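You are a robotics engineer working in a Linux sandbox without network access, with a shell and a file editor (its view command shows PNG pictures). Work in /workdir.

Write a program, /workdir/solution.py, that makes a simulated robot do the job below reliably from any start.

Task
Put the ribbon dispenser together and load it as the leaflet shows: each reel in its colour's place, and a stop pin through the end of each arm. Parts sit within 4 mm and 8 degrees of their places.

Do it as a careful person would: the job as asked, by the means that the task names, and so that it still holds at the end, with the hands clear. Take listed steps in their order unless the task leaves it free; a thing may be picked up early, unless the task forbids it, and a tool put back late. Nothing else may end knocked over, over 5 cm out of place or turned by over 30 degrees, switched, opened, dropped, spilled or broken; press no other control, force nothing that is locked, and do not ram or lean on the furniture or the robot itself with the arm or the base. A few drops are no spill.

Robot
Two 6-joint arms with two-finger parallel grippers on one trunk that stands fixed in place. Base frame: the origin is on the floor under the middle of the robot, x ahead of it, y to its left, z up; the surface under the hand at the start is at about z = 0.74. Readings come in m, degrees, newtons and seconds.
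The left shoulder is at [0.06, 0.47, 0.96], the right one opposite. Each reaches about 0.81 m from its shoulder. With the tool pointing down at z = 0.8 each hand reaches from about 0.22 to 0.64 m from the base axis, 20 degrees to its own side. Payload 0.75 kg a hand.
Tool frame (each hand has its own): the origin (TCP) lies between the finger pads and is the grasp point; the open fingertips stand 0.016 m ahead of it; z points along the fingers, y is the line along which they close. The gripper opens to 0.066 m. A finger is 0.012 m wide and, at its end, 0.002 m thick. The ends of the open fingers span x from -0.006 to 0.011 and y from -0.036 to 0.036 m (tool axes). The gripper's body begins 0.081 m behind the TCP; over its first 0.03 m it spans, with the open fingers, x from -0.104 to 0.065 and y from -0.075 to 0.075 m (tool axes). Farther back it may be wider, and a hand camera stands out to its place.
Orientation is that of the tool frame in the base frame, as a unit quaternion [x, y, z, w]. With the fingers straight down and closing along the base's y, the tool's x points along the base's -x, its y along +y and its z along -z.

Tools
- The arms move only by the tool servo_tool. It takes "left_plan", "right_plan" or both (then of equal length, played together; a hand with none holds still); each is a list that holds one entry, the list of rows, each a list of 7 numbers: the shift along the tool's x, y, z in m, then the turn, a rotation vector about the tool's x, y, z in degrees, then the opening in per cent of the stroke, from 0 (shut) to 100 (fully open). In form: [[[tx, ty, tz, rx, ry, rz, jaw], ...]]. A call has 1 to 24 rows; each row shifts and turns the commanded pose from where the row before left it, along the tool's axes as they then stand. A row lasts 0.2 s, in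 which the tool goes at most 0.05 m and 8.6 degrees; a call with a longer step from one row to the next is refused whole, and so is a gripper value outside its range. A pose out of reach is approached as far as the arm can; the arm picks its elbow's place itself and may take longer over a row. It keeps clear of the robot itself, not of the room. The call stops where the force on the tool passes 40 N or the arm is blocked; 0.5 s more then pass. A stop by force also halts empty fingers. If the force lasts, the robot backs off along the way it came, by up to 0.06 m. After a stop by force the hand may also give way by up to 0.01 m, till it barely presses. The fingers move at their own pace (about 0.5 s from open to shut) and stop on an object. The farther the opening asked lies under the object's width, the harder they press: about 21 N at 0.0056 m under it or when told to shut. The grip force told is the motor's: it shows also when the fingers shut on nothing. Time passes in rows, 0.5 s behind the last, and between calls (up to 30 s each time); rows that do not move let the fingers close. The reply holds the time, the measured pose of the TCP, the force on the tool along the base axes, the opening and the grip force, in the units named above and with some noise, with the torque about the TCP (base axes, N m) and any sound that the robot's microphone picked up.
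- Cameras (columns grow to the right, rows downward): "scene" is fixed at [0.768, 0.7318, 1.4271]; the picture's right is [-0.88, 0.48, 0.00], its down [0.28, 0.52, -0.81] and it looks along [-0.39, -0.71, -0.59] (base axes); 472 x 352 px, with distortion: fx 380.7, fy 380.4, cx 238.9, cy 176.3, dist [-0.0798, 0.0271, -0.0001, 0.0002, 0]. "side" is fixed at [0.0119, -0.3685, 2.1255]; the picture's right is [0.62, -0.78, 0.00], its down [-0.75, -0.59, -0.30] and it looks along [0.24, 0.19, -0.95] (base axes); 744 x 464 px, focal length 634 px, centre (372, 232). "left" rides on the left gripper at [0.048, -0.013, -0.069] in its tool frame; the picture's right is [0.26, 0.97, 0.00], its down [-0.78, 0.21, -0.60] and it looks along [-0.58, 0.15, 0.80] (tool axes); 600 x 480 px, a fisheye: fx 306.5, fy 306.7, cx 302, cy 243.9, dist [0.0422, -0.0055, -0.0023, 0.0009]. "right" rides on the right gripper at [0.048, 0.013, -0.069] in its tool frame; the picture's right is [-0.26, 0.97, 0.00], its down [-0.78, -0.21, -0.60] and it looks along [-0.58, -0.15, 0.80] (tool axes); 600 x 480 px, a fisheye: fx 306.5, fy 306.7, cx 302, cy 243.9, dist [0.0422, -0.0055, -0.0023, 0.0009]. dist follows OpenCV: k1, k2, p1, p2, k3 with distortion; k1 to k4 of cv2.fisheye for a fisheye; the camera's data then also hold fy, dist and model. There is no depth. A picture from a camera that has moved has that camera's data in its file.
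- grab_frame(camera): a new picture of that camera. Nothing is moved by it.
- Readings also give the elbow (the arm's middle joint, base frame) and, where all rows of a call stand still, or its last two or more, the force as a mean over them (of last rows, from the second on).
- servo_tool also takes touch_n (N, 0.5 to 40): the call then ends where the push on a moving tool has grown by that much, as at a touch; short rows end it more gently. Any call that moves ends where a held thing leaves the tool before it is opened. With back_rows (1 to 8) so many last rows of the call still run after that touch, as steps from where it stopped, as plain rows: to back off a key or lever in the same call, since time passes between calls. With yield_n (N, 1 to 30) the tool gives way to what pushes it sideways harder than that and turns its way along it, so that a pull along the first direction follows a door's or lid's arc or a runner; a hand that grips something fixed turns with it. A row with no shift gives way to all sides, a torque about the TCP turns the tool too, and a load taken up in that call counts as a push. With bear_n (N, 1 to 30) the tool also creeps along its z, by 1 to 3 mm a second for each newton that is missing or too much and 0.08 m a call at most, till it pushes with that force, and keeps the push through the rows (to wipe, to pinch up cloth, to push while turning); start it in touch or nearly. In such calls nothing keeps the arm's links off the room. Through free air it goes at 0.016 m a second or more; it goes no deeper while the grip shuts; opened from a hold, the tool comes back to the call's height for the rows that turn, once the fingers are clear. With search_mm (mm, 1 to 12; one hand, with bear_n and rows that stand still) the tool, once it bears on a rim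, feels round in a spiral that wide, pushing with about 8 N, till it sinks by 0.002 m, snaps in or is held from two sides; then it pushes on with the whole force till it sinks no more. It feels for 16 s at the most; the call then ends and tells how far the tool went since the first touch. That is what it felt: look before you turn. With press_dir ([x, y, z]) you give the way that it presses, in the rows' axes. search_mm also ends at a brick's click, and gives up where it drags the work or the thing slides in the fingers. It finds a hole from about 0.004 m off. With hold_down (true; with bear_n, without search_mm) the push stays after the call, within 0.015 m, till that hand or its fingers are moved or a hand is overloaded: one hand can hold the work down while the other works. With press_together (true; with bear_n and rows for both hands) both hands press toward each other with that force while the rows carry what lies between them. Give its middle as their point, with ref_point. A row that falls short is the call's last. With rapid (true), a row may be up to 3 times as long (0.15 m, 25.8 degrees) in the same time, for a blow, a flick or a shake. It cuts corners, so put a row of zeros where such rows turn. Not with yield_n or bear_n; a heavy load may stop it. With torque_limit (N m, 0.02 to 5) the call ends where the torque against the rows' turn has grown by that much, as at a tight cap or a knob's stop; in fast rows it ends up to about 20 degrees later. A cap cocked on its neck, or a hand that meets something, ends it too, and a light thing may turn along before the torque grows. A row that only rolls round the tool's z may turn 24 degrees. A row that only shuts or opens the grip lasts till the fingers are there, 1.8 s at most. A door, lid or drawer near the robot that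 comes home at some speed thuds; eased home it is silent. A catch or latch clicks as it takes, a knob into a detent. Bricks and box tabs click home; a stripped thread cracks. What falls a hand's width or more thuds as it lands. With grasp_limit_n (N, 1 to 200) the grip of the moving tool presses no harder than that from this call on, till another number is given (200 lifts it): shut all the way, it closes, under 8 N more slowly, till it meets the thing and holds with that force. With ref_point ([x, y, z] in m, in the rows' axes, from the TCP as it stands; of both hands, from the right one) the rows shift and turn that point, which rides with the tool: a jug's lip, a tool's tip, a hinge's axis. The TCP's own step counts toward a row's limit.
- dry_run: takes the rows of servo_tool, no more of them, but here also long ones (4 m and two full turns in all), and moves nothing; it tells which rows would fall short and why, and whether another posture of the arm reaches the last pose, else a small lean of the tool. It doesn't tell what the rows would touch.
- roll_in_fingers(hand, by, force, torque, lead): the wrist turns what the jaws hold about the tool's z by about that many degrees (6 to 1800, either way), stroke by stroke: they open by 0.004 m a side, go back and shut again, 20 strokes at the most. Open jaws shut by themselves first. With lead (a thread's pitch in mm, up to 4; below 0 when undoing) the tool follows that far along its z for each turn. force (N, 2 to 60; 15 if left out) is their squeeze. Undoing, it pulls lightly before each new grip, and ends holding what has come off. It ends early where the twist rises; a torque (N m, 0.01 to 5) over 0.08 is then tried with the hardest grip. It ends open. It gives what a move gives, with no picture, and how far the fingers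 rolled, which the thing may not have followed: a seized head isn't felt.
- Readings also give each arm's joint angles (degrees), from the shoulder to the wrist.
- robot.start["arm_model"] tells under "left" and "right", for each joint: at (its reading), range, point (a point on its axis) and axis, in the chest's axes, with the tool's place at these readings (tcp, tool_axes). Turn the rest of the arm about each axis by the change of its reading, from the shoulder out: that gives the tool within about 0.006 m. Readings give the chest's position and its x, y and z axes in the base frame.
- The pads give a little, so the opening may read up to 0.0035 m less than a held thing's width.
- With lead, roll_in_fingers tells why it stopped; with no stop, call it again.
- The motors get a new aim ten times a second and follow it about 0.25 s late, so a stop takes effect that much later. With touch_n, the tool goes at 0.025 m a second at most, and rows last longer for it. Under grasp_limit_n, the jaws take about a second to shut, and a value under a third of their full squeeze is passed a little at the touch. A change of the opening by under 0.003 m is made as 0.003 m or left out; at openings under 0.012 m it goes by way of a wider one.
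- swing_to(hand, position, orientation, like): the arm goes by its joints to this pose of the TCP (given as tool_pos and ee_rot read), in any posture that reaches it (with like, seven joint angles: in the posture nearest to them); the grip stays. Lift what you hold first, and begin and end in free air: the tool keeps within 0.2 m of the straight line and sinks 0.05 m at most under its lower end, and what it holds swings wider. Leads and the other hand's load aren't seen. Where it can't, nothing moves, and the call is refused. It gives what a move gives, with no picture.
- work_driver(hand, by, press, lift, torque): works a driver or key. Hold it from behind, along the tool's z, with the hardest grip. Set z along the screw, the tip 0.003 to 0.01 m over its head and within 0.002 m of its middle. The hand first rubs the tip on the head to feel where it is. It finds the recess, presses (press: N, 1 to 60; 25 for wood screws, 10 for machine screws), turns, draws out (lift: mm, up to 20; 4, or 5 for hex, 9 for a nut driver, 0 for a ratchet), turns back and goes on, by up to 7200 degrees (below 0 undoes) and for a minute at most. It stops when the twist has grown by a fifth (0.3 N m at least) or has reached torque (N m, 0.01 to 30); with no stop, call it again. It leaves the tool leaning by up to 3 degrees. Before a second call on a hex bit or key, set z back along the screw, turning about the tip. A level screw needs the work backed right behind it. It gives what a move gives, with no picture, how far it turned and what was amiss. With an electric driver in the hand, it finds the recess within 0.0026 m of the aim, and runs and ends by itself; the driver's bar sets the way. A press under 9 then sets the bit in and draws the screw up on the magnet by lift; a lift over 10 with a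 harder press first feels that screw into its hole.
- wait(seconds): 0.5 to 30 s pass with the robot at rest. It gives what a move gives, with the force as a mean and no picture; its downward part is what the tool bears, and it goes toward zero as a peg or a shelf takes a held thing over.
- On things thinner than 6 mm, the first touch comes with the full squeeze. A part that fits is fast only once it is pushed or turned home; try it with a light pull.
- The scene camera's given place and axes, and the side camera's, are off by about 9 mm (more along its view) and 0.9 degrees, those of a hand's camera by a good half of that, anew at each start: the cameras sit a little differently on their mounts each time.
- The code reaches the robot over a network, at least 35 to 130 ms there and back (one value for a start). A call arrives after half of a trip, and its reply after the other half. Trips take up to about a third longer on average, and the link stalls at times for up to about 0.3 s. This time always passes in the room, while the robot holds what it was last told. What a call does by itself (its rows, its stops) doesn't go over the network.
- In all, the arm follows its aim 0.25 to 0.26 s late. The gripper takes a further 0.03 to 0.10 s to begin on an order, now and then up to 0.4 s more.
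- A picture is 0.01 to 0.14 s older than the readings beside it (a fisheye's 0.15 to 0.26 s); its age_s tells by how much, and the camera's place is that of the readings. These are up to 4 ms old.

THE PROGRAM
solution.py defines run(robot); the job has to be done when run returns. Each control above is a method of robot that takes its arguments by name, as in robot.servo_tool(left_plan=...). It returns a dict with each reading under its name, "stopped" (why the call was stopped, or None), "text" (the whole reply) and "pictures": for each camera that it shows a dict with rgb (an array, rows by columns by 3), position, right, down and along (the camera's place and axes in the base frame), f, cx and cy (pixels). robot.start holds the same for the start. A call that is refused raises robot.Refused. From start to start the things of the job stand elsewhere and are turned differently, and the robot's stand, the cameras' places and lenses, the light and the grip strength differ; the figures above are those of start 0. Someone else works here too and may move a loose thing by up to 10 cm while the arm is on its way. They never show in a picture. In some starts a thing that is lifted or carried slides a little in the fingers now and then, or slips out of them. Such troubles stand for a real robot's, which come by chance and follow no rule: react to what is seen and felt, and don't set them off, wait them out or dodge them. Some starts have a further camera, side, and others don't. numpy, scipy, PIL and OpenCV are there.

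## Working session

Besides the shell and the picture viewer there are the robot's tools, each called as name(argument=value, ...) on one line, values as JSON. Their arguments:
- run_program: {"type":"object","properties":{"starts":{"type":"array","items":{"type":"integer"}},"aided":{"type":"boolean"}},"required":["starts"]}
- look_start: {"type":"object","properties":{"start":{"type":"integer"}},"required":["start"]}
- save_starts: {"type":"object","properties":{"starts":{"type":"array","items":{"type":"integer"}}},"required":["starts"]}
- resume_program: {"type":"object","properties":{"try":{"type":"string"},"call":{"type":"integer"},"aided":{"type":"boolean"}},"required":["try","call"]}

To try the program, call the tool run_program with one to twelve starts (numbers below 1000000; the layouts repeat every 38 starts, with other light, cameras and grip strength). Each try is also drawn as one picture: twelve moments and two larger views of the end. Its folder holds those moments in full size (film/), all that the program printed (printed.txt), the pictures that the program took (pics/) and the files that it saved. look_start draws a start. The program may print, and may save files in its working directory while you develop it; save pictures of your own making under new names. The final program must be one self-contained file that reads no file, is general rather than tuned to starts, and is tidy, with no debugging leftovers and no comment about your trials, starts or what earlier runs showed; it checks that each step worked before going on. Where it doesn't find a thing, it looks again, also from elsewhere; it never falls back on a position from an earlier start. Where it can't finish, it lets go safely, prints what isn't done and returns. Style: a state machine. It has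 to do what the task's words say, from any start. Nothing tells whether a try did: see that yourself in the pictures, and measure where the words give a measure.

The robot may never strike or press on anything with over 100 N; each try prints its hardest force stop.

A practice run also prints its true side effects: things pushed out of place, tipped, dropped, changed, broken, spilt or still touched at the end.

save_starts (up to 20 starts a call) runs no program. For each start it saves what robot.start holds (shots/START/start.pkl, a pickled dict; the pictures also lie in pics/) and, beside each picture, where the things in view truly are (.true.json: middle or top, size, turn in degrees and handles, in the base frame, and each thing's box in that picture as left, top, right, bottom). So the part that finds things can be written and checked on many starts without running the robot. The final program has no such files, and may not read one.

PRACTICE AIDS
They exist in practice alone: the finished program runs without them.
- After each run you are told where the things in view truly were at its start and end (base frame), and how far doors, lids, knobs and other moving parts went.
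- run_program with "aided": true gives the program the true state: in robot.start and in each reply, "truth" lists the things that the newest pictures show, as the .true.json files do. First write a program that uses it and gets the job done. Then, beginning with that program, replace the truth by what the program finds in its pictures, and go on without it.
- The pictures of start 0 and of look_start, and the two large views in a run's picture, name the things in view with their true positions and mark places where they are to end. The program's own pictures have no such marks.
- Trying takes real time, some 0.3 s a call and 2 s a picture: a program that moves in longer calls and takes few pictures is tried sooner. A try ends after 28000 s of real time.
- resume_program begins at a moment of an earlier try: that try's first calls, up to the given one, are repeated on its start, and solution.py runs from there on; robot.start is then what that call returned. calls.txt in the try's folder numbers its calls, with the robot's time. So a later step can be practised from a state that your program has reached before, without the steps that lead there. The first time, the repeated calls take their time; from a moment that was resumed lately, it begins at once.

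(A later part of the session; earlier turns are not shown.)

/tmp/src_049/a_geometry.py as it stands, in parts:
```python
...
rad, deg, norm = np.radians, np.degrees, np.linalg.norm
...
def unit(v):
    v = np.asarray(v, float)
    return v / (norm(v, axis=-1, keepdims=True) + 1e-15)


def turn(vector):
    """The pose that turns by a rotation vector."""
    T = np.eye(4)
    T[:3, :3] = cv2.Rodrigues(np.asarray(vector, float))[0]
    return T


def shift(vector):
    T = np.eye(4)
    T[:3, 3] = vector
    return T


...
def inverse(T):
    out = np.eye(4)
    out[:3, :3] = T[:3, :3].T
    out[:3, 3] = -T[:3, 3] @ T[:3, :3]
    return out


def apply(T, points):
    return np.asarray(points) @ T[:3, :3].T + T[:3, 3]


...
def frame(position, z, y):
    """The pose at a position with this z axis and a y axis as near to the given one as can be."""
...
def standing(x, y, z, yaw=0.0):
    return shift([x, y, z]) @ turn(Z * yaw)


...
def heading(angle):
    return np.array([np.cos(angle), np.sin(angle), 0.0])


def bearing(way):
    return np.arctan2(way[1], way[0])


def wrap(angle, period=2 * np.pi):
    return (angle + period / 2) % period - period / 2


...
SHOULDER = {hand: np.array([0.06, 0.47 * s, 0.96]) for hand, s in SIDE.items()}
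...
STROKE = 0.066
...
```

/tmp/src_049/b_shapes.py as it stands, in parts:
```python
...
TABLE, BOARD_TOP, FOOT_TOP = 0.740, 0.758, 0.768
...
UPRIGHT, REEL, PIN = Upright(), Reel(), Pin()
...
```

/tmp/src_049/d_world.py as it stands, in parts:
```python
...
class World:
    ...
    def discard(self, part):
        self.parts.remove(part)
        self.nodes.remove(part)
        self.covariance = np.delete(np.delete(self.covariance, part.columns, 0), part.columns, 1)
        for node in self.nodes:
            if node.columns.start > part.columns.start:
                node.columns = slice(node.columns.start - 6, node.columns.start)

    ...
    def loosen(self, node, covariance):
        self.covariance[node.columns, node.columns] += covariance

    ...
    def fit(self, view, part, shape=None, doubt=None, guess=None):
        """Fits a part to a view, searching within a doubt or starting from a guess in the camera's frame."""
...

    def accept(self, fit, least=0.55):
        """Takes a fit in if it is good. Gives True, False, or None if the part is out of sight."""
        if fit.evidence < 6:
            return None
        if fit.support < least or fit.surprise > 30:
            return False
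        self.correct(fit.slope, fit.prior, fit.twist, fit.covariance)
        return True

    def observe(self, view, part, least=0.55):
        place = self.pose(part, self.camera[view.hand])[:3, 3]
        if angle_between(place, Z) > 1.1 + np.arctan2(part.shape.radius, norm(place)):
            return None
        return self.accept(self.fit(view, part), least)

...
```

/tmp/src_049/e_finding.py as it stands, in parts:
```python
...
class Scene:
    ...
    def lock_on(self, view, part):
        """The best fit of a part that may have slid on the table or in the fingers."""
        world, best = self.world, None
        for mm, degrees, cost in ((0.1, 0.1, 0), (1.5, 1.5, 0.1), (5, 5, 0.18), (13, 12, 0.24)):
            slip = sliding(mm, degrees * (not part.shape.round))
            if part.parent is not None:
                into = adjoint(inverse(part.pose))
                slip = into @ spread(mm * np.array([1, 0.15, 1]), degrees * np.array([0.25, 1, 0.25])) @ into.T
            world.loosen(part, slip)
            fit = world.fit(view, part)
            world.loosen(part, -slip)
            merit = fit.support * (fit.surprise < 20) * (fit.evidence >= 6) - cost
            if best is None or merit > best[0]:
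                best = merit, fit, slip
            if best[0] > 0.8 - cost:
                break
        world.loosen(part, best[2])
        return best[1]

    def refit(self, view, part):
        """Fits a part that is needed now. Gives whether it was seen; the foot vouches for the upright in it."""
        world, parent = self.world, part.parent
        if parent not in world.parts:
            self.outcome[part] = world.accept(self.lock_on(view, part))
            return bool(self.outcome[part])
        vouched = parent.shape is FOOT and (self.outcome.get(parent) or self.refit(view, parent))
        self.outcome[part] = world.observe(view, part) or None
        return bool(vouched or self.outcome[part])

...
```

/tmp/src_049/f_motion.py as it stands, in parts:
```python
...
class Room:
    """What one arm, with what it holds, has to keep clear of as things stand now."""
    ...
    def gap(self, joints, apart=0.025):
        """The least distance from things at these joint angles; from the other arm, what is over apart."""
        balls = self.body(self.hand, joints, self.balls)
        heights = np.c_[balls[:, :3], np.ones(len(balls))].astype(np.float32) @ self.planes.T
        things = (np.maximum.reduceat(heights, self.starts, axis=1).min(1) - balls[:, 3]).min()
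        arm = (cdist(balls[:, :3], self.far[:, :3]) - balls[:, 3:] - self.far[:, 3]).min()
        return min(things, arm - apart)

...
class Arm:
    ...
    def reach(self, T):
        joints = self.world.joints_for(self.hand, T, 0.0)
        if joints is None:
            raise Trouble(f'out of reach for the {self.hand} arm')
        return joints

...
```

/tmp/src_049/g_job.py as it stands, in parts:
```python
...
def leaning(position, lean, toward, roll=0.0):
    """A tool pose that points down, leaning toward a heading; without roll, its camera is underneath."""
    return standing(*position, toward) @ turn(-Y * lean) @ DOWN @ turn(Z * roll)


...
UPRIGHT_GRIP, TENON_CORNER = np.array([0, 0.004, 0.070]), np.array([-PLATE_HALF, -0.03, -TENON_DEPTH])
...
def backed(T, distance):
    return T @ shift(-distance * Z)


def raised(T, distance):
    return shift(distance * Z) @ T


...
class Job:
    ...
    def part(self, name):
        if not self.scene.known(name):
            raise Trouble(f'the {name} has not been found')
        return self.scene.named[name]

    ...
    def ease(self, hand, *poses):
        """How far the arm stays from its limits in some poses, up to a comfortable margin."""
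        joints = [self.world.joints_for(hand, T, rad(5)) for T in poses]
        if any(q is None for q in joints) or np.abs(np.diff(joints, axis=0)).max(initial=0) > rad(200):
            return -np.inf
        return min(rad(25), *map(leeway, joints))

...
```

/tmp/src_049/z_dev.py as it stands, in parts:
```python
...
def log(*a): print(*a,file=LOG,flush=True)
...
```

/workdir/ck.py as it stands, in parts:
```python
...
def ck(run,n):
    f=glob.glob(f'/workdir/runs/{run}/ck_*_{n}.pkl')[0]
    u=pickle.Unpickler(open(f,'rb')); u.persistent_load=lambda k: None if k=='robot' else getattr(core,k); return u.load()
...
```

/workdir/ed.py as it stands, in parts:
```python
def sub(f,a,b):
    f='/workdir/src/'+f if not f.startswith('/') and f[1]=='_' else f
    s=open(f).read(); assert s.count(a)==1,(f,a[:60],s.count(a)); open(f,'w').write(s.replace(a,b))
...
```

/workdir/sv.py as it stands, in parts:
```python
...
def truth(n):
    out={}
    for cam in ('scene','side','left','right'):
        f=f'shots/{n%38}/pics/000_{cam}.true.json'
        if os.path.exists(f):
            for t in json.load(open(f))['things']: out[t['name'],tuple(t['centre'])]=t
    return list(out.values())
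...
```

```bash
cd /workdir && cat src/b_shapes.py; cat ck.py; cat sv.py | head -60; cat t32.py | head -60
```

```text
# ---------------------------------------------------------------- the parts' shapes

TABLE, BOARD_TOP, FOOT_TOP = 0.740, 0.758, 0.768
REEL_RADIUS, HUB_RADIUS, BORE_RADIUS, REEL_WIDTH = 0.027, 0.0165, 0.00545, 0.025
PIN_RADIUS, PIN_HEAD, SHAFT_RADIUS, PIN_SHAFT = 0.006, 0.018, 0.002, 0.014
PLATE_HALF, TENON_DEPTH, ROD_RADIUS = 0.009, 0.020, 0.005
PLATE_OUTLINE = np.array([[72, 0], [72, 100], [66, 108.5], [56, 111.5], [36, 109], [-66, 60.5], [-72, 52],
                          [-72, 0]]) * MM
# Each of the upright's two rods: its y and z, and how far its holes and its ends lie from the plate's middle.
RODS = {'upper': (0.050, 0.088, 0.068, 0.078), 'lower': (-0.050, 0.043, 0.0935, 0.1035)}


def edge(points, tangents, face, other_face):
    """Samples of an edge: point, tangent, the normals of the two faces that meet there, and a weight."""
    n = len(points)
    columns = [np.broadcast_to(np.asarray(c, float), (n, 3)) for c in (points, tangents, face, other_face)]
    return np.c_[np.hstack(columns), np.full(n, min(1.0, 4.0 / n))]


def straight(a, b, n, face, other_face):
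    return edge(np.linspace(a, b, n), unit(np.subtract(b, a)), face, other_face)


def spokes(axis, n):
    u = unit(np.cross(axis, [0.3, 0.5, 0.81]))
    angles = np.linspace(0, 2 * np.pi, n, endpoint=False)[:, None]
    return np.cos(angles) * u + np.sin(angles) * np.cross(axis, u)


def ring(centre, axis, radius, n, rim=False):
    """A circle on the face whose normal is axis: a mark on that face, or the rim of a cylinder."""
    out = spokes(axis, n)
    samples = edge(centre + radius * out, np.cross(axis, out), axis, out if rim else axis)
    samples[:, 12] *= 2
    return samples


def flanks(a, b, radius, n, eye):
    """The two lines that bound a cylinder as it is seen from eye."""
    axis = unit(b - a)
    toward = eye - a - axis * (axis @ (eye - a))
    near = min(radius / (norm(toward) + 1e-9), 1.0)
    if near > 0.9:
        return []
    normals = [near * unit(toward) + s * np.sqrt(1 - near ** 2) * np.cross(axis, unit(toward)) for s in (1, -1)]
    return [straight(a + radius * m, b + radius * m, n, unit(eye - a), -unit(eye - a)) for m in normals]


def solid(points):
    """The planes (outward normal, offset) of the convex hull of some points."""
    return np.unique(ConvexHull(points).equations.round(6) + 0.0, axis=0)


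def box(low, high):
    return np.array(list(itertools.product(*zip(low, high))))


def cylinder(a, b, radius):
    rim = radius * spokes(unit(np.subtract(b, a)), 16)
    return np.vstack([a + rim, b + rim])


class Shape:
    """A part's convex pieces, and the edges that it shows to an eye given in the part's own frame."""
    round = False

    def __init__(self, *pieces):
        self.corners = np.vstack(pieces)
        self.solids = [solid(piece) for piece in pieces]
        self.radius = norm(self.corners, axis=1).max()
        self.balls = np.c_[self.corners, np.zeros(len(self.corners))]

    def edges(self, eye):
        return []

    def nearest(self, T, other):
        """Of the poses in which the part looks as it does at T, the one nearest to another pose."""
        return frame(T[:3, 3], T[:3, 2], other[:3, 1]) if self.round else T


class Slab(Shape):
    """A board or the foot, with its origin in the middle of its top. The foot's slot runs along y."""

    def __init__(self, half_x, half_y, height, slot=False):
        super().__init__(box([-half_x, -half_y, -height], [half_x, half_y, 0]))
        self.half = np.array([half_x, half_y])
        self.lines = []
        for out, along in ((X, Y), (-X, Y), (Y, X), (-Y, X)):
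            middle, reach = out * np.r_[self.half, 0], along * np.r_[self.half - 0.018, 0]
            self.lines.append(straight(middle - reach, middle + reach, 20, Z, out))
            self.lines.append(straight(middle - reach - height * Z, middle + reach - height * Z, 10, -Z, out))
            if slot:
                middle, reach = out * [0.0091, 0.030, 0], along * [0.005, 0.025, 0]
                self.lines.append(straight(middle - reach, middle + reach, 10 if out[0] else 4, Z, Z))

    def edges(self, eye):
        return self.lines

    def nearest(self, T, other):
        return T if T[:3, 0] @ other[:3, 0] > 0 else T @ turn(np.pi * Z)


class Upright(Shape):
    """Origin at the root of the tenon; x along the rods, to the right as seen from the front; z up."""
    girth = 2 * PLATE_HALF

    def __init__(self):
        plate = np.array([[x, y, z] for x in (-PLATE_HALF, PLATE_HALF) for y, z in PLATE_OUTLINE])
        super().__init__(plate, box([-PLATE_HALF, -0.03, -TENON_DEPTH], [PLATE_HALF, 0.03, 0]),
                         *(cylinder([-end, y, z], [end, y, z], ROD_RADIUS) for y, z, _, end in RODS.values()))
        self.lines = []
        for s in (1, -1):
            for a, b, n, out in (((72, 5), (72, 94), 12, Y), ((-72, 5), (-72, 47), 7, -Y),
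                                 ((-58, 64.5), (32, 107.5), 16, unit([0, -0.477, 1])),
                                 ((35, 0), (68, 0), 5, -Z), ((-35, 0), (-68, 0), 5, -Z),
                                 ((30, -4), (30, -16), 3, Y), ((-30, -4), (-30, -16), 3, -Y),
                                 ((-25, -20), (25, -20), 7, -Z)):
                ends = [np.r_[s * PLATE_HALF, np.array(p) * MM] for p in (a, b)]
                self.lines.append(straight(*ends, n, s * X, out))

    def edges(self, eye):
        found = list(self.lines)
        for (y, z, hole, end), s in itertools.product(RODS.values(), (1, -1)):
            tip = np.array([s * end, y, z])
            found += flanks(np.array([s * 0.014, y, z]), tip - s * 0.003 * X, ROD_RADIUS, 12, eye)
            if norm(eye - tip) < 0.2:
                found.append(ring(tip - s * MM * X, s * X, ROD_RADIUS, 10))
                out = spokes(Z, 10)
                rim = 0.0021 * out + [s * hole, 0, 0]
                rim[:, 2] = np.sqrt(ROD_RADIUS ** 2 - rim[:, 1] ** 2)
                up = unit(rim * [0, 1, 1])
                found.append(edge(rim + [0, y, z], np.cross(up, out), up, up))
        return found


class Reel(Shape):
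    """Origin in its middle, z along its bore."""
    round, girth = True, 2 * REEL_RADIUS

    def __init__(self):
        super().__init__(cylinder(-REEL_WIDTH / 2 * Z, REEL_WIDTH / 2 * Z, REEL_RADIUS))
        self.lines = [ring(s * REEL_WIDTH / 2 * Z, s * Z, radius, n, radius == REEL_RADIUS) for s in (1, -1)
                      for radius, n in ((BORE_RADIUS, 12), (HUB_RADIUS, 24), (REEL_RADIUS, 24))]

    def edges(self, eye):
        return self.lines + flanks(-0.009 * Z, 0.009 * Z, REEL_RADIUS, 4, eye)


class Pin(Shape):
    """Origin under the head, z from the shaft to the head."""
    round, girth = True, 2 * PIN_RADIUS

    def __init__(self):
        head = np.vstack([cylinder(0 * Z, (PIN_HEAD - 0.0015) * Z, PIN_RADIUS), PIN_HEAD * Z + 0.0045 * spokes(Z, 16)])
        super().__init__(head, cylinder(-PIN_SHAFT * Z, 0 * Z, SHAFT_RADIUS))
        self.lines = [ring(PIN_HEAD * Z, Z, 0.0045, 16), ring(0 * Z, -Z, PIN_RADIUS, 20, True),
                      ring(-PIN_SHAFT * Z, -Z, SHAFT_RADIUS, 12, True)]

    def edges(self, eye):
        return (self.lines + flanks(0.001 * Z, (PIN_HEAD - 0.003) * Z, PIN_RADIUS, 6, eye)
                + flanks(-(PIN_SHAFT - 0.002) * Z, -0.002 * Z, SHAFT_RADIUS, 6, eye))


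class Fingers(Shape):
    """Both fingers at some opening, in the tool frame, with the edges that the hand's own camera sees."""

    def __init__(self, width):
        super().__init__(*(finger_corners(width, s, (0, 0.03, 0.06, 0.095)) for s in (1, -1)))
        self.lines = []
        for s in (1, -1):
            near, far = np.array([0.0091, s * width / 2, 0.015]), np.array([-0.0005, s * width / 2, 0.015])
            outer = near + s * 0.0025 * Y
            for a, way, n in ((near, far - near, 5), (far, 0.04 * np.array([-0.3527, s * 0.0968, -1]), 14),
                              (outer, 0.03 * np.array([0.205, s * 0.4172, -1]), 14)):
                margin = 0.2 if n == 5 else 0.08
                self.lines.append(straight(a + margin * way, a + (1 - margin) * way, n, X - Z, Z - X))

    def edges(self, eye):
        return self.lines


FOOT, BOARD = Slab(0.105, 0.090, 0.028, slot=True), Slab(0.150, 0.120, 0.018)
UPRIGHT, REEL, PIN = Upright(), Reel(), Pin()
TRUNK = solid(box([-0.3, -0.7, 0], [0.18, 0.7, 0.84]))
import core,pickle,glob,sys
from core import *
import numpy as np
np.set_printoptions(suppress=True,linewidth=200,precision=2)
def sd(C): s=np.sqrt(np.abs(np.diag(C))); return np.r_[s[:3]*1000,deg(s[3:])].round(2)
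def tw(t): return np.r_[t[:3]*1000,deg(t[3:])].round(2)
def tp(T): return tw(twist_of(T))
core.log=print; core.tp=tp; core.sd=sd
def ck(run,n):
    f=glob.glob(f'/workdir/runs/{run}/ck_*_{n}.pkl')[0]
    u=pickle.Unpickler(open(f,'rb')); u.persistent_load=lambda k: None if k=='robot' else getattr(core,k); return u.load()
def why(job,hand,q,width=None):
    """nearest obstacle and ball"""
    W=job.world; R=Room(W,hand,width); balls=R.body(hand,q,R.balls)
    H=np.maximum.reduceat(np.c_[balls[:,:3],np.ones(len(balls))]@R.planes.T,R.starts,axis=1)-balls[:,3:]
    names=['table','trunk']+['fence']*len(W.fences)+[p.name for p in W.parts if p.parent is not W.tool[hand] for _ in p.shape.solids]
    i,j=np.unravel_index(H.argmin(),H.shape); arm=(cdist(balls[:,:3],R.far[:,:3])-balls[:,3:]-R.far[:,3]).min()
    return f'{names[j]} {H[i,j]*1000:.1f} ball {(R.balls[i]*1000).round() if i<len(R.balls) else "arm"} other arm {arm*1000:.0f}'
"""offline replay of the surveys: python3 sv.py [run ...]"""
import sys,json,glob,os,re,time
from ck import *
from PIL import Image
core.log=lambda *a:None
def load_view(png,width):
    j=json.load(open(png[:-4]+'.json')); hand='left' if 'left' in os.path.basename(png) else 'right'
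    j['rgb']=np.array(Image.open(png).convert('RGB'))
    C=np.eye(4); C[:3,:3]=Rotation.from_matrix(np.array([j['right'],j['down'],j['along']]).T).as_matrix(); C[:3,3]=j['position']
    return View(j,hand,solve(hand,C@inverse(CAMERA_MOUNT[hand])),width)
def pics(run): return [p for p in sorted(glob.glob(f'runs/{run}/pics/*.png')) if not os.path.basename(p).startswith('000')]
def truth(n):
    out={}
    for cam in ('scene','side','left','right'):
        f=f'shots/{n%38}/pics/000_{cam}.true.json'
        if os.path.exists(f):
            for t in json.load(open(f))['things']: out[t['name'],tuple(t['centre'])]=t
    return list(out.values())
def survey(run):
    W=World(); S=Scene(W); P=pics(run)[:8]; V=[]
    for h in SIDE: W.track(h,solve(h,lookout(h,*PARK)),STROKE)
    for k,hand in enumerate(SIDE):
        views=[]
        for p,w in zip(P[4*k:4*k+4],(0.066,0.066,0.066,0.03)):
            v=load_view(p,w); W.begin(v); views.append(v); W.observe_fingers(v); S.scan(v)
        W.track(hand,solve(hand,lookout(hand,*PARK)),STROKE); V+=views
    S.review(V)
    return W,S,V
def compare(W,S,T,names):
    out=[]; rows=[]
    for name in names:
        if not S.known(name): out.append('NO '+name); continue
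        part=S.named[name]; P=W.pose(part); key={REEL:'ribbon',PIN:'stop pin',FOOT:'foot',BOARD:'board',UPRIGHT:'upright'}[part.shape]
        c=[x for x in T if key in x['name'] and norm(np.array(x['centre'][:2])-P[:2,3])<(0.15 if key=='board' else 9)]
        if not c: continue
        t0=min(c,key=lambda x:norm(np.array(x['centre'][:2])-P[:2,3])); e=(P[:2,3]-t0['centre'][:2])*1000
        dy=(deg(yaw_of(P))-t0['yaw']+45)%90-45 if not part.shape.round else 0
        if part.shape is UPRIGHT: dy=(deg(yaw_of(P))-t0['yaw']+180)%360-180
        rows.append((name,part,P,t0,e,dy))
    for name,part,P,t0,e,dy in rows:
        same=[r[4] for r in rows if r[1].shape is REEL and (part.shape is FOOT or r[2][1,3]*P[1,3]>0)]
        e=e-np.median(same,0) if same else e
        if norm(e)>(6 if part.shape in(BOARD,UPRIGHT) else 4) or abs(dy)>2.2: out.append(f'{name} {e.round(0)} {dy:.1f}')
        if part.shape is REEL and (t0['tilt'] or abs(P[2,2])<0.9995): out.append(f"{name} tilt {deg(np.arccos(abs(P[2,2]))):.0f}/{t0['tilt']} z{P[2,3]*1000:.0f}")
    return '; '.join(out)
def judge(run):
    t=time.process_time(); W,S,V=survey(run); T=truth(int(run.split('start')[1]))
    return f"{run[:3]}_{run.split('start')[1]:3} {time.process_time()-t:.0f}s | "+compare(W,S,T,['left board','right board','foot','upright']+[s[0] for s in STEPS])
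if __name__=='__main__':
    runs=sys.argv[1:]
    if not runs:
        seen={}
        for d in sorted(glob.glob('runs/*')):
            r=d[5:]
            if int(r[:3])>=33 and os.path.exists(d+'/log.txt') and open(d+'/log.txt').read(2000).count('STATE survey') and len(pics(r))>=8: seen[r.split('start')[1]]=r
        runs=list(seen.values())
    from multiprocessing import Pool
    with Pool(os.cpu_count()) as p:
        for l in p.map(judge,runs): print(l)
from ck import *
from scipy.spatial import ConvexHull, Delaunay
r=np.random.default_rng(0); P=r.uniform([-.11,-.08,-.025],[.11,.08,.115],(2000000,3))
ins=np.zeros(len(P),bool)
for pl in UPRIGHT.solids: ins|=(P@pl[:,:3].T+pl[:,3]).max(1)<0
com=P[ins].mean(0); print(com*1000, ins.mean()*.22*.16*.14*1e6)
com[0]=0
h=ConvexHull(UPRIGHT.corners); seen={}
for eq,tri in zip(h.equations,h.simplices):
    n=eq[:3]; H=-(eq@[*com,1]); foot=com+H*n; A=UPRIGHT.corners[tri]
    w=np.linalg.lstsq(np.vstack([A.T,np.ones(3)]),np.r_[foot,1],rcond=None)[0]
    if w.min()>-0.12 and n[0]>-0.01: print(n.round(3),'com h',round(H*1000,1),'mid z',round(.74-eq@[0,0,.04575,1],4),'w',w.round(2),(A*1000).round().tolist())
```

```bash
cd /workdir && cat src/a_geometry.py; ls runs/049_start233 | head -30; grep -n "STATE\|TROUBLE" runs/049_start233/log.txt | head -40
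```

```text
"""Put the ribbon dispenser together and load it as its leaflet shows.

The hand cameras fit the known outlines of the parts. A Kalman filter keeps the place of every part and
learns the errors of both arms from the same fits. A state machine works through the leaflet's steps.
Lengths are in metres and angles in radians; a pose is a 4 x 4 matrix.
"""
import itertools
from collections import Counter, deque

import cv2
import numpy as np
from scipy import ndimage
from scipy.optimize import linear_sum_assignment
from scipy.spatial import ConvexHull
from scipy.spatial.distance import cdist
from scipy.spatial.transform import Rotation

rad, deg, norm = np.radians, np.degrees, np.linalg.norm
X, Y, Z = np.eye(3)
MM = 0.001


# ---------------------------------------------------------------- geometry

def unit(v):
    v = np.asarray(v, float)
    return v / (norm(v, axis=-1, keepdims=True) + 1e-15)


def turn(vector):
    """The pose that turns by a rotation vector."""
    T = np.eye(4)
    T[:3, :3] = cv2.Rodrigues(np.asarray(vector, float))[0]
    return T


def shift(vector):
    T = np.eye(4)
    T[:3, 3] = vector
    return T


def nudge(twist):
    """The pose that shifts by the first three numbers and turns by the last three."""
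    T = turn(twist[3:])
    T[:3, 3] = twist[:3]
    return T


def twist_of(T):
    return np.r_[T[:3, 3], Rotation.from_matrix(T[:3, :3]).as_rotvec()]


def inverse(T):
    out = np.eye(4)
    out[:3, :3] = T[:3, :3].T
    out[:3, 3] = -T[:3, 3] @ T[:3, :3]
    return out


def apply(T, points):
    return np.asarray(points) @ T[:3, :3].T + T[:3, 3]


def adjoint(T):
    """Carries a twist from the frame T into the frame that T is given in."""
    R, (x, y, z) = T[:3, :3], T[:3, 3]
    out = np.zeros((6, 6))
    out[:3, :3] = out[3:, 3:] = R
    out[:3, 3:] = np.array([[0, -z, y], [z, 0, -x], [-y, x, 0]]) @ R
    return out


def frame(position, z, y):
    """The pose at a position with this z axis and a y axis as near to the given one as can be."""
    z = unit(z)
    y = unit(y - z * (z @ y))
    T = shift(position)
    T[:3, :3] = np.c_[np.cross(y, z), y, z]
    return T


def standing(x, y, z, yaw=0.0):
    return shift([x, y, z]) @ turn(Z * yaw)


def yaw_of(T):
    return np.arctan2(T[1, 0], T[0, 0])


def heading(angle):
    return np.array([np.cos(angle), np.sin(angle), 0.0])


def bearing(way):
    return np.arctan2(way[1], way[0])


def wrap(angle, period=2 * np.pi):
    return (angle + period / 2) % period - period / 2


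def angle_between(a, b):
    return np.arccos(np.clip(unit(a) @ unit(b), -1, 1))


def line(A, B, step, turn_step=rad(6)):
    """Poses on the straight way from A (left out) to B."""
    way, spin = B[:3, 3] - A[:3, 3], twist_of(inverse(A) @ B)[3:]
    n = int(max(1, np.ceil(norm(way) / step), np.ceil(norm(spin) / turn_step)))
    return [shift(way * k / n) @ A @ turn(spin * k / n) for k in range(1, n + 1)]


def spread(mm, degrees):
    """The covariance of a pose from deviations along and about its axes."""
    return np.diag(np.r_[np.ones(3) * mm * MM, np.ones(3) * rad(degrees)] ** 2)


# ---------------------------------------------------------------- the robot's build

SIDE = {'left': 1, 'right': -1}
OTHER = {'left': 'right', 'right': 'left'}
SHOULDER = {hand: np.array([0.06, 0.47 * s, 0.96]) for hand, s in SIDE.items()}
UPPER_ARM, FOREARM, HAND_LENGTH = np.array([0.05955, 0.0, 0.3]), 0.3, 0.1997
JOINT_AXES = (Z, Y, Y, Z, Y, Z)
JOINT_LOW, JOINT_HIGH = rad([-175, -104, 22, -175, 6, -175]), rad([175, 70, 178, 175, 126, 175])
STROKE = 0.066
CAMERA_MOUNT = {hand: frame([0.0478, -0.0127 * s, -0.0695], [-0.5767, 0.1527 * s, 0.8026],
                            np.array([-0.7759, 0.2054 * s, -0.5965])) for hand, s in SIDE.items()}


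def links(hand, q):
    """The frames of the six joints and of the tool at the joint angles q."""
    steps = (SHOULDER[hand], 0 * Z, UPPER_ARM, FOREARM * Z, 0 * Z, 0 * Z)
    frames, T = [], np.eye(4)
    for step, axis, angle in zip(steps, JOINT_AXES, q):
        T = T @ shift(step) @ turn(axis * angle)
        frames.append(T)
    return frames + [T @ shift(HAND_LENGTH * Z)]


def forward(hand, q):
    return links(hand, q)[-1]


def jacobian(hand, q):
    """The tool's twist, in its own axes, for a unit turn of each joint."""
    *joints, tool = links(hand, q)
    back = inverse(tool)
    return np.array([adjoint(back @ T)[:, 3:] @ axis for T, axis in zip(joints, JOINT_AXES)]).T


def leeway(q):
    """How far the joints are from their limits, from a stretched elbow and from a straight wrist."""
    return min((q - JOINT_LOW).min(), (JOINT_HIGH - q).min())


def solve(hand, T):
    """The joint angles (elbow up, wrist bent forward) that give the tool pose T, or None."""
    wrist = T[:3, 3] - HAND_LENGTH * T[:3, 2] - SHOULDER[hand]
    upper, crook = norm(UPPER_ARM), np.arctan2(UPPER_ARM[0], UPPER_ARM[2])
    cosine = (wrist @ wrist - upper ** 2 - FOREARM ** 2) / (2 * upper * FOREARM)
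    if abs(cosine) > 1:
        return None
    bend = np.arccos(cosine)
    waist = np.arctan2(wrist[1], wrist[0])
    lean = (np.arctan2(np.hypot(*wrist[:2]), wrist[2]) - crook
            - np.arctan2(FOREARM * np.sin(bend), upper + FOREARM * np.cos(bend)))
    M = (turn(Z * waist) @ turn(Y * (lean + bend + crook)))[:3, :3].T @ T[:3, :3]
    return np.array([waist, lean, bend + crook, np.arctan2(M[1, 2], M[0, 2]), np.arccos(np.clip(M[2, 2], -1, 1)),
                     np.arctan2(M[2, 1], -M[2, 0])])


def read_joints(reply, hand):
    """An arm's joint angles from a reply, refined by the tool's pose, which is told more finely."""
    s, told = SIDE[hand], rad(reply[hand + '_joint angles'])
    q = np.array([-s * told[0], told[1], told[3], -s * told[4], told[5], -s * told[6]])
    T = shift(reply[hand + '_tool_pos'])
    T[:3, :3] = Rotation.from_quat(reply[hand + '_ee_rot']).as_matrix()
    scale = np.repeat([10.0, 0.8], 3)
    J = jacobian(hand, q) * scale[:, None]
    return q + np.linalg.solve(J.T @ J + np.eye(6), J.T @ (scale * twist_of(inverse(forward(hand, q)) @ T)))


def finger_corners(width, side, heights):
    """Corners of a finger's cross-sections at some distances from its tip, in the tool frame."""
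    corners = []
    for h in heights:
        inner, outer = width / 2 + 0.05 * h, width / 2 + min(0.0025 + 0.42 * h, 0.028)
        corners += [[x, side * y, 0.016 - h] for y in (inner, outer)
                    for x in (max(-0.001 - 0.36 * h, -0.026), min(0.009 + 0.25 * h, 0.026))]
    return np.array(corners)


def hand_balls(width):
    """Balls (x, y, z, radius) in the tool frame that stand for the fingers, the gripper and its cameras."""
    fingers = np.vstack([finger_corners(width, s, (0, 0.008, 0.018, 0.03, 0.042, 0.054, 0.066, 0.08)) for s in (1, -1)])
    fingers = np.vstack([fingers * [share, 1, 1] for share in (1, 0.35)])
    body = [[x, y, -0.093, 0.013] for x in (-0.013, 0.013) for y in np.linspace(-0.063, 0.063, 7)]
    body += [[0.052, y, -0.082, 0.018] for y in (-0.012, 0.012)] + [[0.035, 0, -0.11, 0.022]]
    body += [[-0.082, 0, -0.123, 0.029], [-0.045, 0, -0.125, 0.024], [0, 0, -0.135, 0.042], [0, 0, -0.19, 0.04]]
    return np.vstack([np.c_[fingers, np.zeros(len(fingers))], body])


def arm_balls(hand, q):
    """Balls in the base frame that stand for the forearm."""
    elbow, wrist = (T[:3, 3] for T in links(hand, q)[2:4])
    return np.c_[np.linspace(elbow, wrist, 8), np.full(8, 0.038)]


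def carry(T, balls):
    return np.c_[apply(T, balls[:, :3]), balls[:, 3]]
calls.txt
ck_1.2_0.3448_0.3654_1.pkl
ck_110.4_0.6082_0.2493_62.pkl
ck_1301.2_0.2496_0.2126_456.pkl
ck_1302.2_0.2496_0.2125_457.pkl
ck_1303.3_0.2496_0.2124_458.pkl
ck_1307.2_0.2496_0.2491_460.pkl
ck_261.9_0.2481_0.4974_111.pkl
ck_262.9_0.2481_0.4977_112.pkl
ck_280.7_0.5829_0.2488_119.pkl
ck_483.1_0.2637_0.2478_179.pkl
ck_484.1_0.2636_0.2478_180.pkl
ck_493.4_0.5773_0.2478_185.pkl
ck_644.6_0.2405_0.2478_232.pkl
ck_645.7_0.2404_0.2478_233.pkl
ck_65.7_0.2453_0.2502_33.pkl
ck_654.9_0.5795_0.2478_237.pkl
ck_656.8_0.5797_0.2478_239.pkl
ck_737.1_0.545_0.2478_267.pkl
ck_738.2_0.5452_0.2478_268.pkl
ck_746.7_0.5798_0.2478_273.pkl
ck_79.3_0.4561_0.2495_41.pkl
ck_792.6_0.4269_0.2478_292.pkl
ck_793.6_0.4269_0.2478_293.pkl
ck_802.2_0.5784_0.2478_298.pkl
ck_897.7_0.5847_0.2478_331.pkl
ck_898.7_0.5847_0.2478_332.pkl
ck_907.9_0.5774_0.2478_337.pkl
ck_97.2_0.3549_0.2493_55.pkl
ck_98.2_0.355_0.2493_56.pkl
1:STATE survey 0 at call 1, t=1.2, cpu=1
25:STATE place_foot 0 at call 33, t=65.7, cpu=14
32:TROUBLE place_foot 0 the left hand is blocked
34:STATE place_foot 0 at call 41, t=79.3, cpu=15
48:STATE place_foot 0 at call 55, t=97.2, cpu=16
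49:STATE take_upright 0 at call 56, t=98.2, cpu=16
53:TROUBLE take_upright 0 the upright does not show where it should be
56:STATE search 0 at call 62, t=110.4, cpu=17
90:STATE place_foot 0 at call 111, t=261.9, cpu=88
91:STATE take_upright 0 at call 112, t=262.9, cpu=88
96:TROUBLE take_upright 0 the upright does not show where it should be
99:STATE search 0 at call 119, t=280.7, cpu=89
141:STATE place_foot 0 at call 179, t=483.1, cpu=190
142:STATE take_upright 0 at call 180, t=484.1, cpu=190
145:TROUBLE take_upright 0 the upright does not show where it should be
148:STATE search 0 at call 185, t=493.4, cpu=192
180:STATE place_foot 0 at call 232, t=644.6, cpu=270
181:STATE take_upright 0 at call 233, t=645.7, cpu=270
184:TROUBLE take_upright 0 the upright does not show where it should be
185:STATE put_down 0 at call 237, t=654.9, cpu=272
188:STATE search 0 at call 239, t=656.8, cpu=272
206:STATE place_foot 0 at call 267, t=737.1, cpu=315
207:STATE take_upright 0 at call 268, t=738.2, cpu=315
210:TROUBLE take_upright 0 the upright does not show where it should be
213:STATE search 0 at call 273, t=746.7, cpu=317
225:STATE place_foot 0 at call 292, t=792.6, cpu=339
226:STATE take_upright 0 at call 293, t=793.6, cpu=339
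229:TROUBLE take_upright 0 the upright does not show where it should be
232:STATE search 0 at call 298, t=802.2, cpu=340
254:STATE place_foot 0 at call 331, t=897.7, cpu=389
255:STATE take_upright 0 at call 332, t=898.7, cpu=389
258:TROUBLE take_upright 0 the upright does not show where it should be
261:STATE search 0 at call 337, t=907.9, cpu=391
343:TROUBLE search 0 the upright is nowhere to be seen
344:STATE search 0 at call 456, t=1301.2, cpu=592
345:STATE give_up 0 at call 457, t=1302.2, cpu=592
346:STATE finish 0 at call 458, t=1303.3, cpu=592
349:STATE None 0 at call 460, t=1307.2, cpu=592
```

```bash
cd /workdir && grep -n "STATE\|TROUBLE" runs/049_start243/log.txt | awk '{printf "%s | ", $0} END {print ""}' | sed 's/, cpu=[0-9]*//g; s/STATE //g' | cut -c1-3000; grep -n -B6 "TROUBLE" runs/049_start243/log.txt | grep "view\|TROUBLE" | cut -c1-260 | head -50
```

```text
1:survey 0 at call 1, t=1.1 | 25:search 0 at call 33, t=66.8 | 27:place_foot 0 at call 37, t=73.4 | 39:place_foot 0 at call 50, t=97.1 | 40:take_upright 0 at call 51, t=98.1 | 50:TROUBLE take_upright 0 the upright does not show where it should be | 51:seat_upright 0 at call 64, t=119.9 | 55:TROUBLE seat_upright 0 the upright does not show where it should be | 56:seat_upright 0 at call 69, t=132.9 | 59:TROUBLE seat_upright 0 the upright does not show where it should be | 60:seat_upright 0 at call 73, t=136.8 | 63:TROUBLE seat_upright 0 the upright does not show where it should be | 64:seat_upright 0 at call 77, t=140.4 | 67:TROUBLE seat_upright 0 the upright does not show where it should be | 68:put_down 0 at call 81, t=143.8 | 76:place_foot 0 at call 89, t=160.6 | 77:take_upright 0 at call 90, t=161.6 | 84:TROUBLE take_upright 0 the upright does not show where it should be | 85:seat_upright 0 at call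 101, t=175.6 | 89:TROUBLE seat_upright 0 the upright does not show where it should be | 90:seat_upright 0 at call 106, t=185.1 | 93:TROUBLE seat_upright 0 the upright does not show where it should be | 94:seat_upright 0 at call 110, t=189.1 | 97:TROUBLE seat_upright 0 the upright does not show where it should be | 98:seat_upright 0 at call 114, t=193.0 | 128:take_reel 0 at call 147, t=241.7 | 140:thread_reel 0 at call 160, t=268.1 | 162:push_reel 0 at call 185, t=303.6 | 164:take_reel 1 at call 186, t=304.7 | 175:thread_reel 1 at call 198, t=326.1 | 191:push_reel 1 at call 217, t=353.9 | 198:push_reel 1 at call 224, t=365.1 | 200:take_reel 2 at call 225, t=366.1 | 213:thread_reel 2 at call 238, t=389.0 | 238:push_reel 2 at call 266, t=427.2 | 245:TROUBLE push_reel 2 the pink does not show where it should be | 246:search 2 at call 273, t=438.5 | 250:push_reel 2 at call 278, t=448.9 | 252:take_reel 3 at call 279, t=449.9 | 266:thread_reel 3 at call 292, t=470.7 | 285:push_reel 3 at call 314, t=501.4 | 287:take_pin 4 at call 315, t=502.4 | 297:fit_pin 4 at call 326, t=520.3 | 340:press_pin 4 at call 381, t=588.9 | 341:take_pin 5 at call 382, t=590.0 | 353:fit_pin 5 at call 395, t=615.5 | 393:press_pin 5 at call 437, t=669.4 | 394:take_reel 6 at call 438, t=670.4 | 406:thread_reel 6 at call 450, t=689.8 | 422:push_reel 6 at call 469, t=719.1 | 429:TROUBLE push_reel 6 the yellow does not show where it should be | 430:search 6 at call 476, t=732.7 | 434:push_reel 6 at call 481, t=744.2 | 436:take_reel 7 at call 482, t=745.3 | 448:thread_reel 7 at call 494, t=764.2 | 464:push_reel 7 at call 513, t=794.0 | 471:push_reel 7 at call 520, t=808.5 | 473:take_reel 8 at call 521, t=809.5 | 483:hand_over 8 at call 532, t=827.6 | 497:thread_reel 8 at call 547, t=859.7 | 519:push_reel 8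 at call 572, t=895.4 | 521:take_reel 9 at call 573, t=896.4 | 541:hand_over 9 at call 589, t=922.4 | 558:thread_reel 9 at call 606, t=961.1 | 564:TROUBLE thread_reel 9 the upright does not show where it should be | 565:recover 9 at call 614, t=975.7 | 
45-  view 56 l upright:0.82/27/10
47-  view 59 l upright:0.84/11/2
50:TROUBLE take_upright 0 the upright does not show where it should be
52-  view 63 l upright:0.97/3/1 upright:1.00/2/1 upright:0.94/2/0 upright:0.44/6/2 upright:0.97/3/2
55:TROUBLE seat_upright 0 the upright does not show where it should be
57-  view 68 l upright:0.97/2/1 upright:0.97/2/1 upright:0.94/3/1 upright:0.24/18/14 foot:0.53/8/3 pink:1.00/6/0 blue:0.85/28/0 brown:0.00/4/0 purple:0.75/23/6 red:1.00/4/2 teal:0.96/9/3
59:TROUBLE seat_upright 0 the upright does not show where it should be
61-  view 72 l upright:0.29/19/7 upright:0.22/14/7 upright:0.25/27/6 upright:0.37/19/4 foot:0.86/7/1 pink:1.00/4/0 blue:0.86/31/1 brown:0.00/5/0 purple:0.71/23/1 red:1.00/3/2 teal:0.96/9/3
63:TROUBLE seat_upright 0 the upright does not show where it should be
65-  view 76 l upright:0.34/18/10 upright:0.19/15/3 upright:0.08/19/4 upright:0.17/27/4 foot:0.89/9/6 pink:1.00/4/1 blue:0.88/31/1 brown:0.00/5/0 purple:0.57/23/0 red:1.00/3/2 teal:0.95/16/1
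67:TROUBLE seat_upright 0 the upright does not show where it should be
79-  view 93 l upright:0.96/26/2 foot:1.00/3/1 pink:1.00/20/1 yellow:0.92/20/1 blue:0.92/13/1
81-  view 96 l upright:0.85/15/2 pink:0.84/6/0 blue:0.85/11/1
84:TROUBLE take_upright 0 the upright does not show where it should be
86-  view 100 l upright:0.81/6/1 upright:0.88/6/1 upright:0.87/6/0 upright:0.78/6/0 foot:0.84/3/4 upright:0.81/6/1 pink:0.93/14/0 blue:0.92/20/0
89:TROUBLE seat_upright 0 the upright does not show where it should be
91-  view 105 l upright:0.86/6/0 upright:0.87/6/0 upright:0.89/6/0 upright:0.84/6/0 foot:1.00/5/0 upright:0.86/6/0 pink:0.95/22/1 blue:0.68/9/2 brown:1.00/30/3
93:TROUBLE seat_upright 0 the upright does not show where it should be
95-  view 109 l upright:0.84/6/1 upright:0.85/6/0 upright:0.84/6/0 upright:0.89/6/0 foot:1.00/5/1 upright:0.84/6/1 pink:0.92/26/1 blue:0.68/9/1 brown:1.00/30/2
97:TROUBLE seat_upright 0 the upright does not show where it should be
240-  view 265 l foot:0.92/3/0 foot:0.92/3/0 foot:0.92/3/0 foot:0.92/3/0 upright:0.93/22/1 pink:0.92/24/5 foot:0.92/2/1 cream:0.12/5/0
245:TROUBLE push_reel 2 the pink does not show where it should be
424-  view 468 l foot:0.78/8/0 foot:0.83/8/0 upright:0.71/20/2 yellow:0.89/22/4
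429:TROUBLE push_reel 6 the yellow does not show where it should be
559-  view 605 r blue:0.89/24/2 cream:1.00/3/1 pink:0.11/10/0 first pin:0.00/9/0 red:0.94/12/6
561-  view 609 r blue:0.89/24/0 foot:0.32/16/1 foot:0.70/10/9 foot:0.67/10/1 foot:0.49/25/3 upright:0.33/27/2 second pin:0.14/18/0 brown:0.23/22/6 green:0.28/17/2 teal:0.28/4/2 upright:0.33/27/2
564:TROUBLE thread_reel 9 the upright does not show where it should be
```

```bash
cd /workdir && sed -n '240,249p;424,433p;497,565p' runs/049_start243/log.txt | grep -v "^   \[" | cut -c1-250
```

```text
  view 265 l foot:0.92/3/0 foot:0.92/3/0 foot:0.92/3/0 foot:0.92/3/0 upright:0.93/22/1 pink:0.92/24/5 foot:0.92/2/1 cream:0.12/5/0
TROUBLE push_reel 2 the pink does not show where it should be
STATE search 2 at call 273, t=438.5, cpu=51
  view 272 l foot:1.00/7/0 upright:0.55/31/5 pink:1.00/6/1 pink:1.00/6/1
  view 468 l foot:0.78/8/0 foot:0.83/8/0 upright:0.71/20/2 yellow:0.89/22/4
TROUBLE push_reel 6 the yellow does not show where it should be
STATE search 6 at call 476, t=732.7, cpu=80
  view 475 l foot:0.93/5/0 foot:0.93/5/0 foot:0.93/5/0 foot:0.93/5/0 upright:0.80/18/1 yellow:0.92/4/1 foot:0.93/5/0 yellow:0.92/4/1
STATE thread_reel 8 at call 547, t=859.7, cpu=89
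  view 546 l orange:0.93/24/1 foot:1.00/2/0 teal:0.89/5/1 brown:1.00/6/2 upright:0.94/7/0 purple:0.88/27/1
  view 551 l orange:0.90/24/0 foot:0.97/12/1 upright:0.70/27/2 first pin:0.87/5/1 pink:0.71/10/0 yellow:0.50/5/0
    lined [-1.04 -1.17 -0.62] [-0.81  0.53 -0.18]
  view 555 l orange:0.92/24/0 foot:0.94/9/1 upright:0.94/4/0 pink:1.00/5/0 cream:0.77/6/1 upright:0.94/4/0
    lined [ 0.33 -1.07 -0.66] [-0.55 -0.04 -0.51]
  view 558 l orange:0.90/24/0 foot:0.96/9/0 upright:0.76/4/0 pink:1.00/4/1 cream:0.73/6/0 upright:0.76/4/0
    lined [-0.18  0.35 -0.54] [-0.57  0.   -0.67]
  view 561 l orange:0.92/24/0 foot:0.96/9/1 upright:0.70/4/0 pink:1.00/4/1 cream:0.73/6/0 upright:0.88/4/0
tried [-0.28 -1.39 -7.94  0.04 -0.26  0.07]
  view 564 l orange:0.92/24/0 foot:0.95/9/0 upright:0.91/5/1 cream:0.78/6/0 upright:0.91/5/0
  view 567 l orange:0.66/19/0 orange:0.71/19/1 orange:0.72/19/1 foot:0.86/4/0 foot:0.86/4/0 foot:0.86/4/0 foot:0.69/13/3 upright:0.27/15/1 yellow:0.69/17/32 upright:0.27/15/1
STATE push_reel 8 at call 572, t=895.4, cpu=93
home? 46.5 26.1
STATE take_reel 9 at call 573, t=896.4, cpu=93
  view 571 l foot:0.70/7/0 foot:0.70/7/0 foot:0.97/5/0 upright:0.32/26/10 orange:0.89/19/4 yellow:0.55/6/0 green:0.88/8/2 upright:0.24/26/2
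  view 577 l blue:1.00/24/9 foot:0.49/3/1 red:0.78/21/1
    trim [-1.49  1.43  0.49 -0.17 -0.02 -0.12] -> [-0.47 -0.11 -2.53  0.88  0.14  0.  ]
    trim [-0.47 -0.11 -2.53  0.88  0.14  0.  ] -> [-0.5   2.1  -2.24  0.22  0.22 -0.1 ]
    trim [-0.5   2.1  -2.24  0.22  0.22 -0.1 ] -> [-1.23  1.76  0.39  0.07  0.5  -0.18]
    trim [-1.23  1.76  0.39  0.07  0.5  -0.18] -> [-2.44 -1.19 -1.24  0.08 -0.46 -0.14]
    trim [-2.44 -1.19 -1.24  0.08 -0.46 -0.14] -> [-1.17 -0.61 -0.68 -0.01  0.    0.09]
in hand blue 0 [-1.31 -0.3   0.39 -1.43 -0.22  0.  ] 0.0522
STATE hand_over 9 at call 589, t=922.4, cpu=94
  view 588 l blue:1.00/24/1 foot:0.84/2/0 red:0.79/24/2
  view 595 r blue:0.90/24/9 teal:0.91/3/5 cream:0.86/12/3 pink:0.29/12/0 first pin:0.00/9/0 upright:0.27/3/0
    trim [-1.51 -0.21 -0.71  0.02 -0.03 -0.06] -> [ 1.27  0.42 -0.2  -0.15  0.38 -0.  ]
in hand [1.5  0.22 1.34 1.57 1.31 0.  ]
STATE thread_reel 9 at call 606, t=961.1, cpu=96
  view 605 r blue:0.89/24/2 cream:1.00/3/1 pink:0.11/10/0 first pin:0.00/9/0 red:0.94/12/6
  view 609 r blue:0.89/24/0 foot:0.32/16/1 foot:0.70/10/9 foot:0.67/10/1 foot:0.49/25/3 upright:0.33/27/2 second pin:0.14/18/0 brown:0.23/22/6 green:0.28/17/2 teal:0.28/4/2 upright:0.33/27/2
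TROUBLE thread_reel 9 the upright does not show where it should be
STATE recover 9 at call 614, t=975.7, cpu=98
```

```bash
cd /workdir && cat > e_tmp.py <<'EOF'
from ed import *
# sparse but telling fits
sub('d_world.py','''    def accept(self, fit, least=0.55):
        """Takes a fit in if it is good. Gives True, False, or None if the part is out of sight."""
        if fit.evidence < 6:
            return None
''','''    def accept(self, fit, least=0.55, expected=False):
        """Takes a fit in if it is good. Gives True, False, or None if too little of the part shows to tell.

        Of a part that is expected, a few edges will do if they are just where they should be."""
        if fit.evidence < (2 if expected and fit.support > 0.8 and fit.surprise < 10 else 6):
            return None
''')
sub('d_world.py','''    def observe(self, view, part, least=0.55):''','''    def observe(self, view, part, least=0.55, expected=False):''')
sub('d_world.py','''        return self.accept(self.fit(view, part), least)''','''        return self.accept(self.fit(view, part), least, expected)''')
sub('e_finding.py','''        """The best fit of a part that may have slid on the table or in the fingers."""''',
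'''        """The best fit of a part that may have slid on the table or in the fingers; the farther, the surer it has to be."""''')
sub('e_finding.py','''            merit = fit.support * (fit.surprise < 20) * (fit.evidence >= 6) - cost
''','''            trust = (fit.support * fit.evidence + 0.55) / (fit.evidence + 1)
            merit = trust * (fit.surprise < 20) * (fit.evidence >= 6 or cost == 0) - cost
''')
sub('e_finding.py','''        world.loosen(part, best[2])
        return best[1]
''','''        merit, fit, slip = best
        if part.parent is None and merit < 0.5:
            return False
        world.loosen(part, slip)
        return world.accept(fit, expected=not part.lost)
''')
sub('e_finding.py','''        """The best fit of a part that may have slid on the table or in the fingers; the farther, the surer it has to be."""''',
'''        """Observes a part that may have slid on the table or in the fingers; the farther, the better it has to fit."""''')
sub('e_finding.py','''            self.outcome[part] = world.accept(self.lock_on(view, part))''','''            self.outcome[part] = self.lock_on(view, part)''')
sub('e_finding.py','''        self.outcome[part] = world.observe(view, part) or None''','''        self.outcome[part] = world.observe(view, part, expected=not part.lost) or None''')
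EOF
python3 e_tmp.py && python3 build.py && python3 - <<'EOF'
# how were lock_on's outcomes distributed in earlier runs? list cases where a wide level won for the foot
import re,glob
from collections import Counter
C=Counter(); ex=[]
for f in sorted(glob.glob('runs/04[6-9]_*/log.txt')):
    for l in open(f):
        if not l.startswith('  view'): continue
        fits=re.findall(r'([a-z ]+?):([\d.]+)/(\d+)/(\d+)',l[l.index(' ',8)+2:])
        fits=[(n.strip(),float(s),int(e),int(u)) for n,s,e,u in fits]
        i=0
        while i<len(fits):
            j=i
            while j<len(fits) and fits[j][0]==fits[i][0]: j+=1
            if j-i>1 and fits[i][0] in('foot',):
                g=fits[i:j][:4]; cost=(0,.1,.18,.24)
                old=[s*(u<20)*(e>=6)-c for (n,s,e,u),c in zip(g,cost)]
                new=[(s*e+.55)/(e+1)*(u<20)*(e>=6 or c==0)-c for (n,s,e,u),c in zip(g,cost)]
                a,b=old.index(max(old)),new.index(max(new))
                oa=g[a][2]>=6 and g[a][1]>=.55
                ob=max(new)>=.5 and g[b][1]>=.55 and g[b][2]>=(2 if g[b][1]>.8 else 6)
                C[a if oa else None,b if ob else None]+=1
                if oa and (not ob or a!=b): ex.append((f[5:-8],l.split()[1],[x[1:] for x in g],a,b if ob else None))
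            i=j
print(C)
for e in ex[:30]: print(*e)
EOF
```

```text
Counter({(0, 0): 302, (None, 0): 185, (1, 1): 39, (None, None): 33, (1, 0): 6, (3, 3): 2, (2, 2): 2, (2, 0): 1, (3, 0): 1})
046_start31 123 [(0.7, 9, 0), (0.8, 11, 2)] 1 0
046_start31 394 [(0.9, 4, 1), (0.95, 4, 0), (0.86, 7, 0)] 2 0
046_start35 116 [(0.69, 9, 2), (0.79, 11, 3), (0.77, 11, 1)] 1 0
046_start36 256 [(1.0, 5, 1), (0.77, 6, 1), (0.77, 6, 0)] 1 0
049_start243 567 [(0.86, 4, 0), (0.86, 4, 0), (0.86, 4, 0), (0.69, 13, 3)] 3 0
049_start244 367 [(0.97, 5, 1), (0.89, 8, 0)] 1 0
049_start247 220 [(0.92, 5, 1), (0.77, 6, 1), (0.75, 6, 0)] 1 0
049_start250 499 [(0.78, 12, 0), (0.89, 11, 0)] 1 0
```

```bash
cd /workdir && cat > e_tmp.py <<'EOF'
from ed import *
sub('e_finding.py','''        return world.accept(fit, expected=not part.lost)''','''        return world.accept(fit, expected=part.parent is not None)''')
sub('e_finding.py','''world.observe(view, part, expected=not part.lost) or None''','''world.observe(view, part, expected=parent.shape is UPRIGHT) or None''')
EOF
python3 e_tmp.py && python3 build.py && cat > t33.py <<'EOF'
# reach of toppled uprights
from ck import *
import sv
job=ck('049_start233',56); W=job.world; up=job.part('upright')
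def resting(down):
    T=inverse(frame(0*Z,-unit(down),Y))@shift([0,0,-0.045]); return shift([0,0,-apply(T,UPRIGHT.corners)[:,2].min()])@T
for p in list(W.parts):
    if p.shape in(REEL,PIN): W.discard(p)
room=Room(W,'left',STROKE,ignore=[up],alone=True)
sites=[]
for n in (2,5,8,10,15,16,17,19,22,29):
    t=[x for x in sv.truth(n) if 'upright' in x['name']][0]; sites.append(t['centre'][:2])
print(np.array(sites).round(2).tolist())
r=np.random.default_rng(1); point=UPRIGHT_GRIP
opts=[(lean,ac,roll) for ac in sorted(range(-30,31,10),key=abs) for lean in range(-20,71,10) for roll in (0,180)]
def trial(k):
    r=np.random.default_rng(k)
    xy=np.array(sites[k%10])+0.1*np.sqrt(r.uniform())*heading(r.uniform(0,7))[:2]; yaw=r.uniform(-np.pi,np.pi); s=r.choice([-1,1])
    T=standing(*xy,TABLE,yaw)@resting([s*.68,.32,-.67])
    for lean,ac,roll in opts:
        g=T@shift(point)@turn(Y*rad(ac))@shift(-point)@leaning(point,rad(lean),np.pi/2,rad(roll))@shift(-0.004*X)
        if job.ease('left',backed(g,0.07),g,raised(g,0.03))>-np.inf and room.gap(job.arms['left'].reach(g))>0.004: return abs(ac),xy,deg(wrap(bearing(T[:3,2])-bearing(T[:3,3]-SHOULDER['left'])))
    return 99,xy,deg(wrap(bearing(T[:3,2])-bearing(T[:3,3]-SHOULDER['left'])))
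R=[trial(k) for k in range(200)]
print(Counter(x[0] for x in R))
print([(round(norm(x[1]-SHOULDER['left'][:2]),2),int(x[2])) for x in R if x[0]==99])
EOF
python3 t33.py
```

```text
[[0.62, 0.31], [0.62, 0.33], [0.7, 0.27], [0.67, 0.25], [0.61, 0.3], [0.59, 0.27], [0.59, 0.26], [0.63, 0.28], [0.62, 0.31], [0.64, 0.33]]
Counter({0: 138, 99: 38, 30: 15, 10: 7, 20: 2})
[(np.float64(0.65), 47), (np.float64(0.62), 50), (np.float64(0.66), 27), (np.float64(0.58), 41), (np.float64(0.63), -26), (np.float64(0.62), -15), (np.float64(0.72), 6), (np.float64(0.58), -2), (np.float64(0.64), 50), (np.float64(0.66), -23), (np.float64(0.72), -77), (np.float64(0.63), 37), (np.float64(0.75), 83), (np.float64(0.67), -38), (np.float64(0.66), 9), (np.float64(0.57), -44), (np.float64(0.76), -69), (np.float64(0.55), 27), (np.float64(0.64), 64), (np.float64(0.68), 25), (np.float64(0.56), 43), (np.float64(0.65), -62), (np.float64(0.65), -7), (np.float64(0.65), 60), (np.float64(0.69), 37), (np.float64(0.69), 90), (np.float64(0.64), 14), (np.float64(0.65), -59), (np.float64(0.66), -5), (np.float64(0.68), -23), (np.float64(0.55), 23), (np.float64(0.63), 24), (np.float64(0.74), 105), (np.float64(0.57), -44), (np.float64(0.62), 11), (np.float64(0.63), -10), (np.float64(0.69), -70), (np.float64(0.67), 33)]
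```

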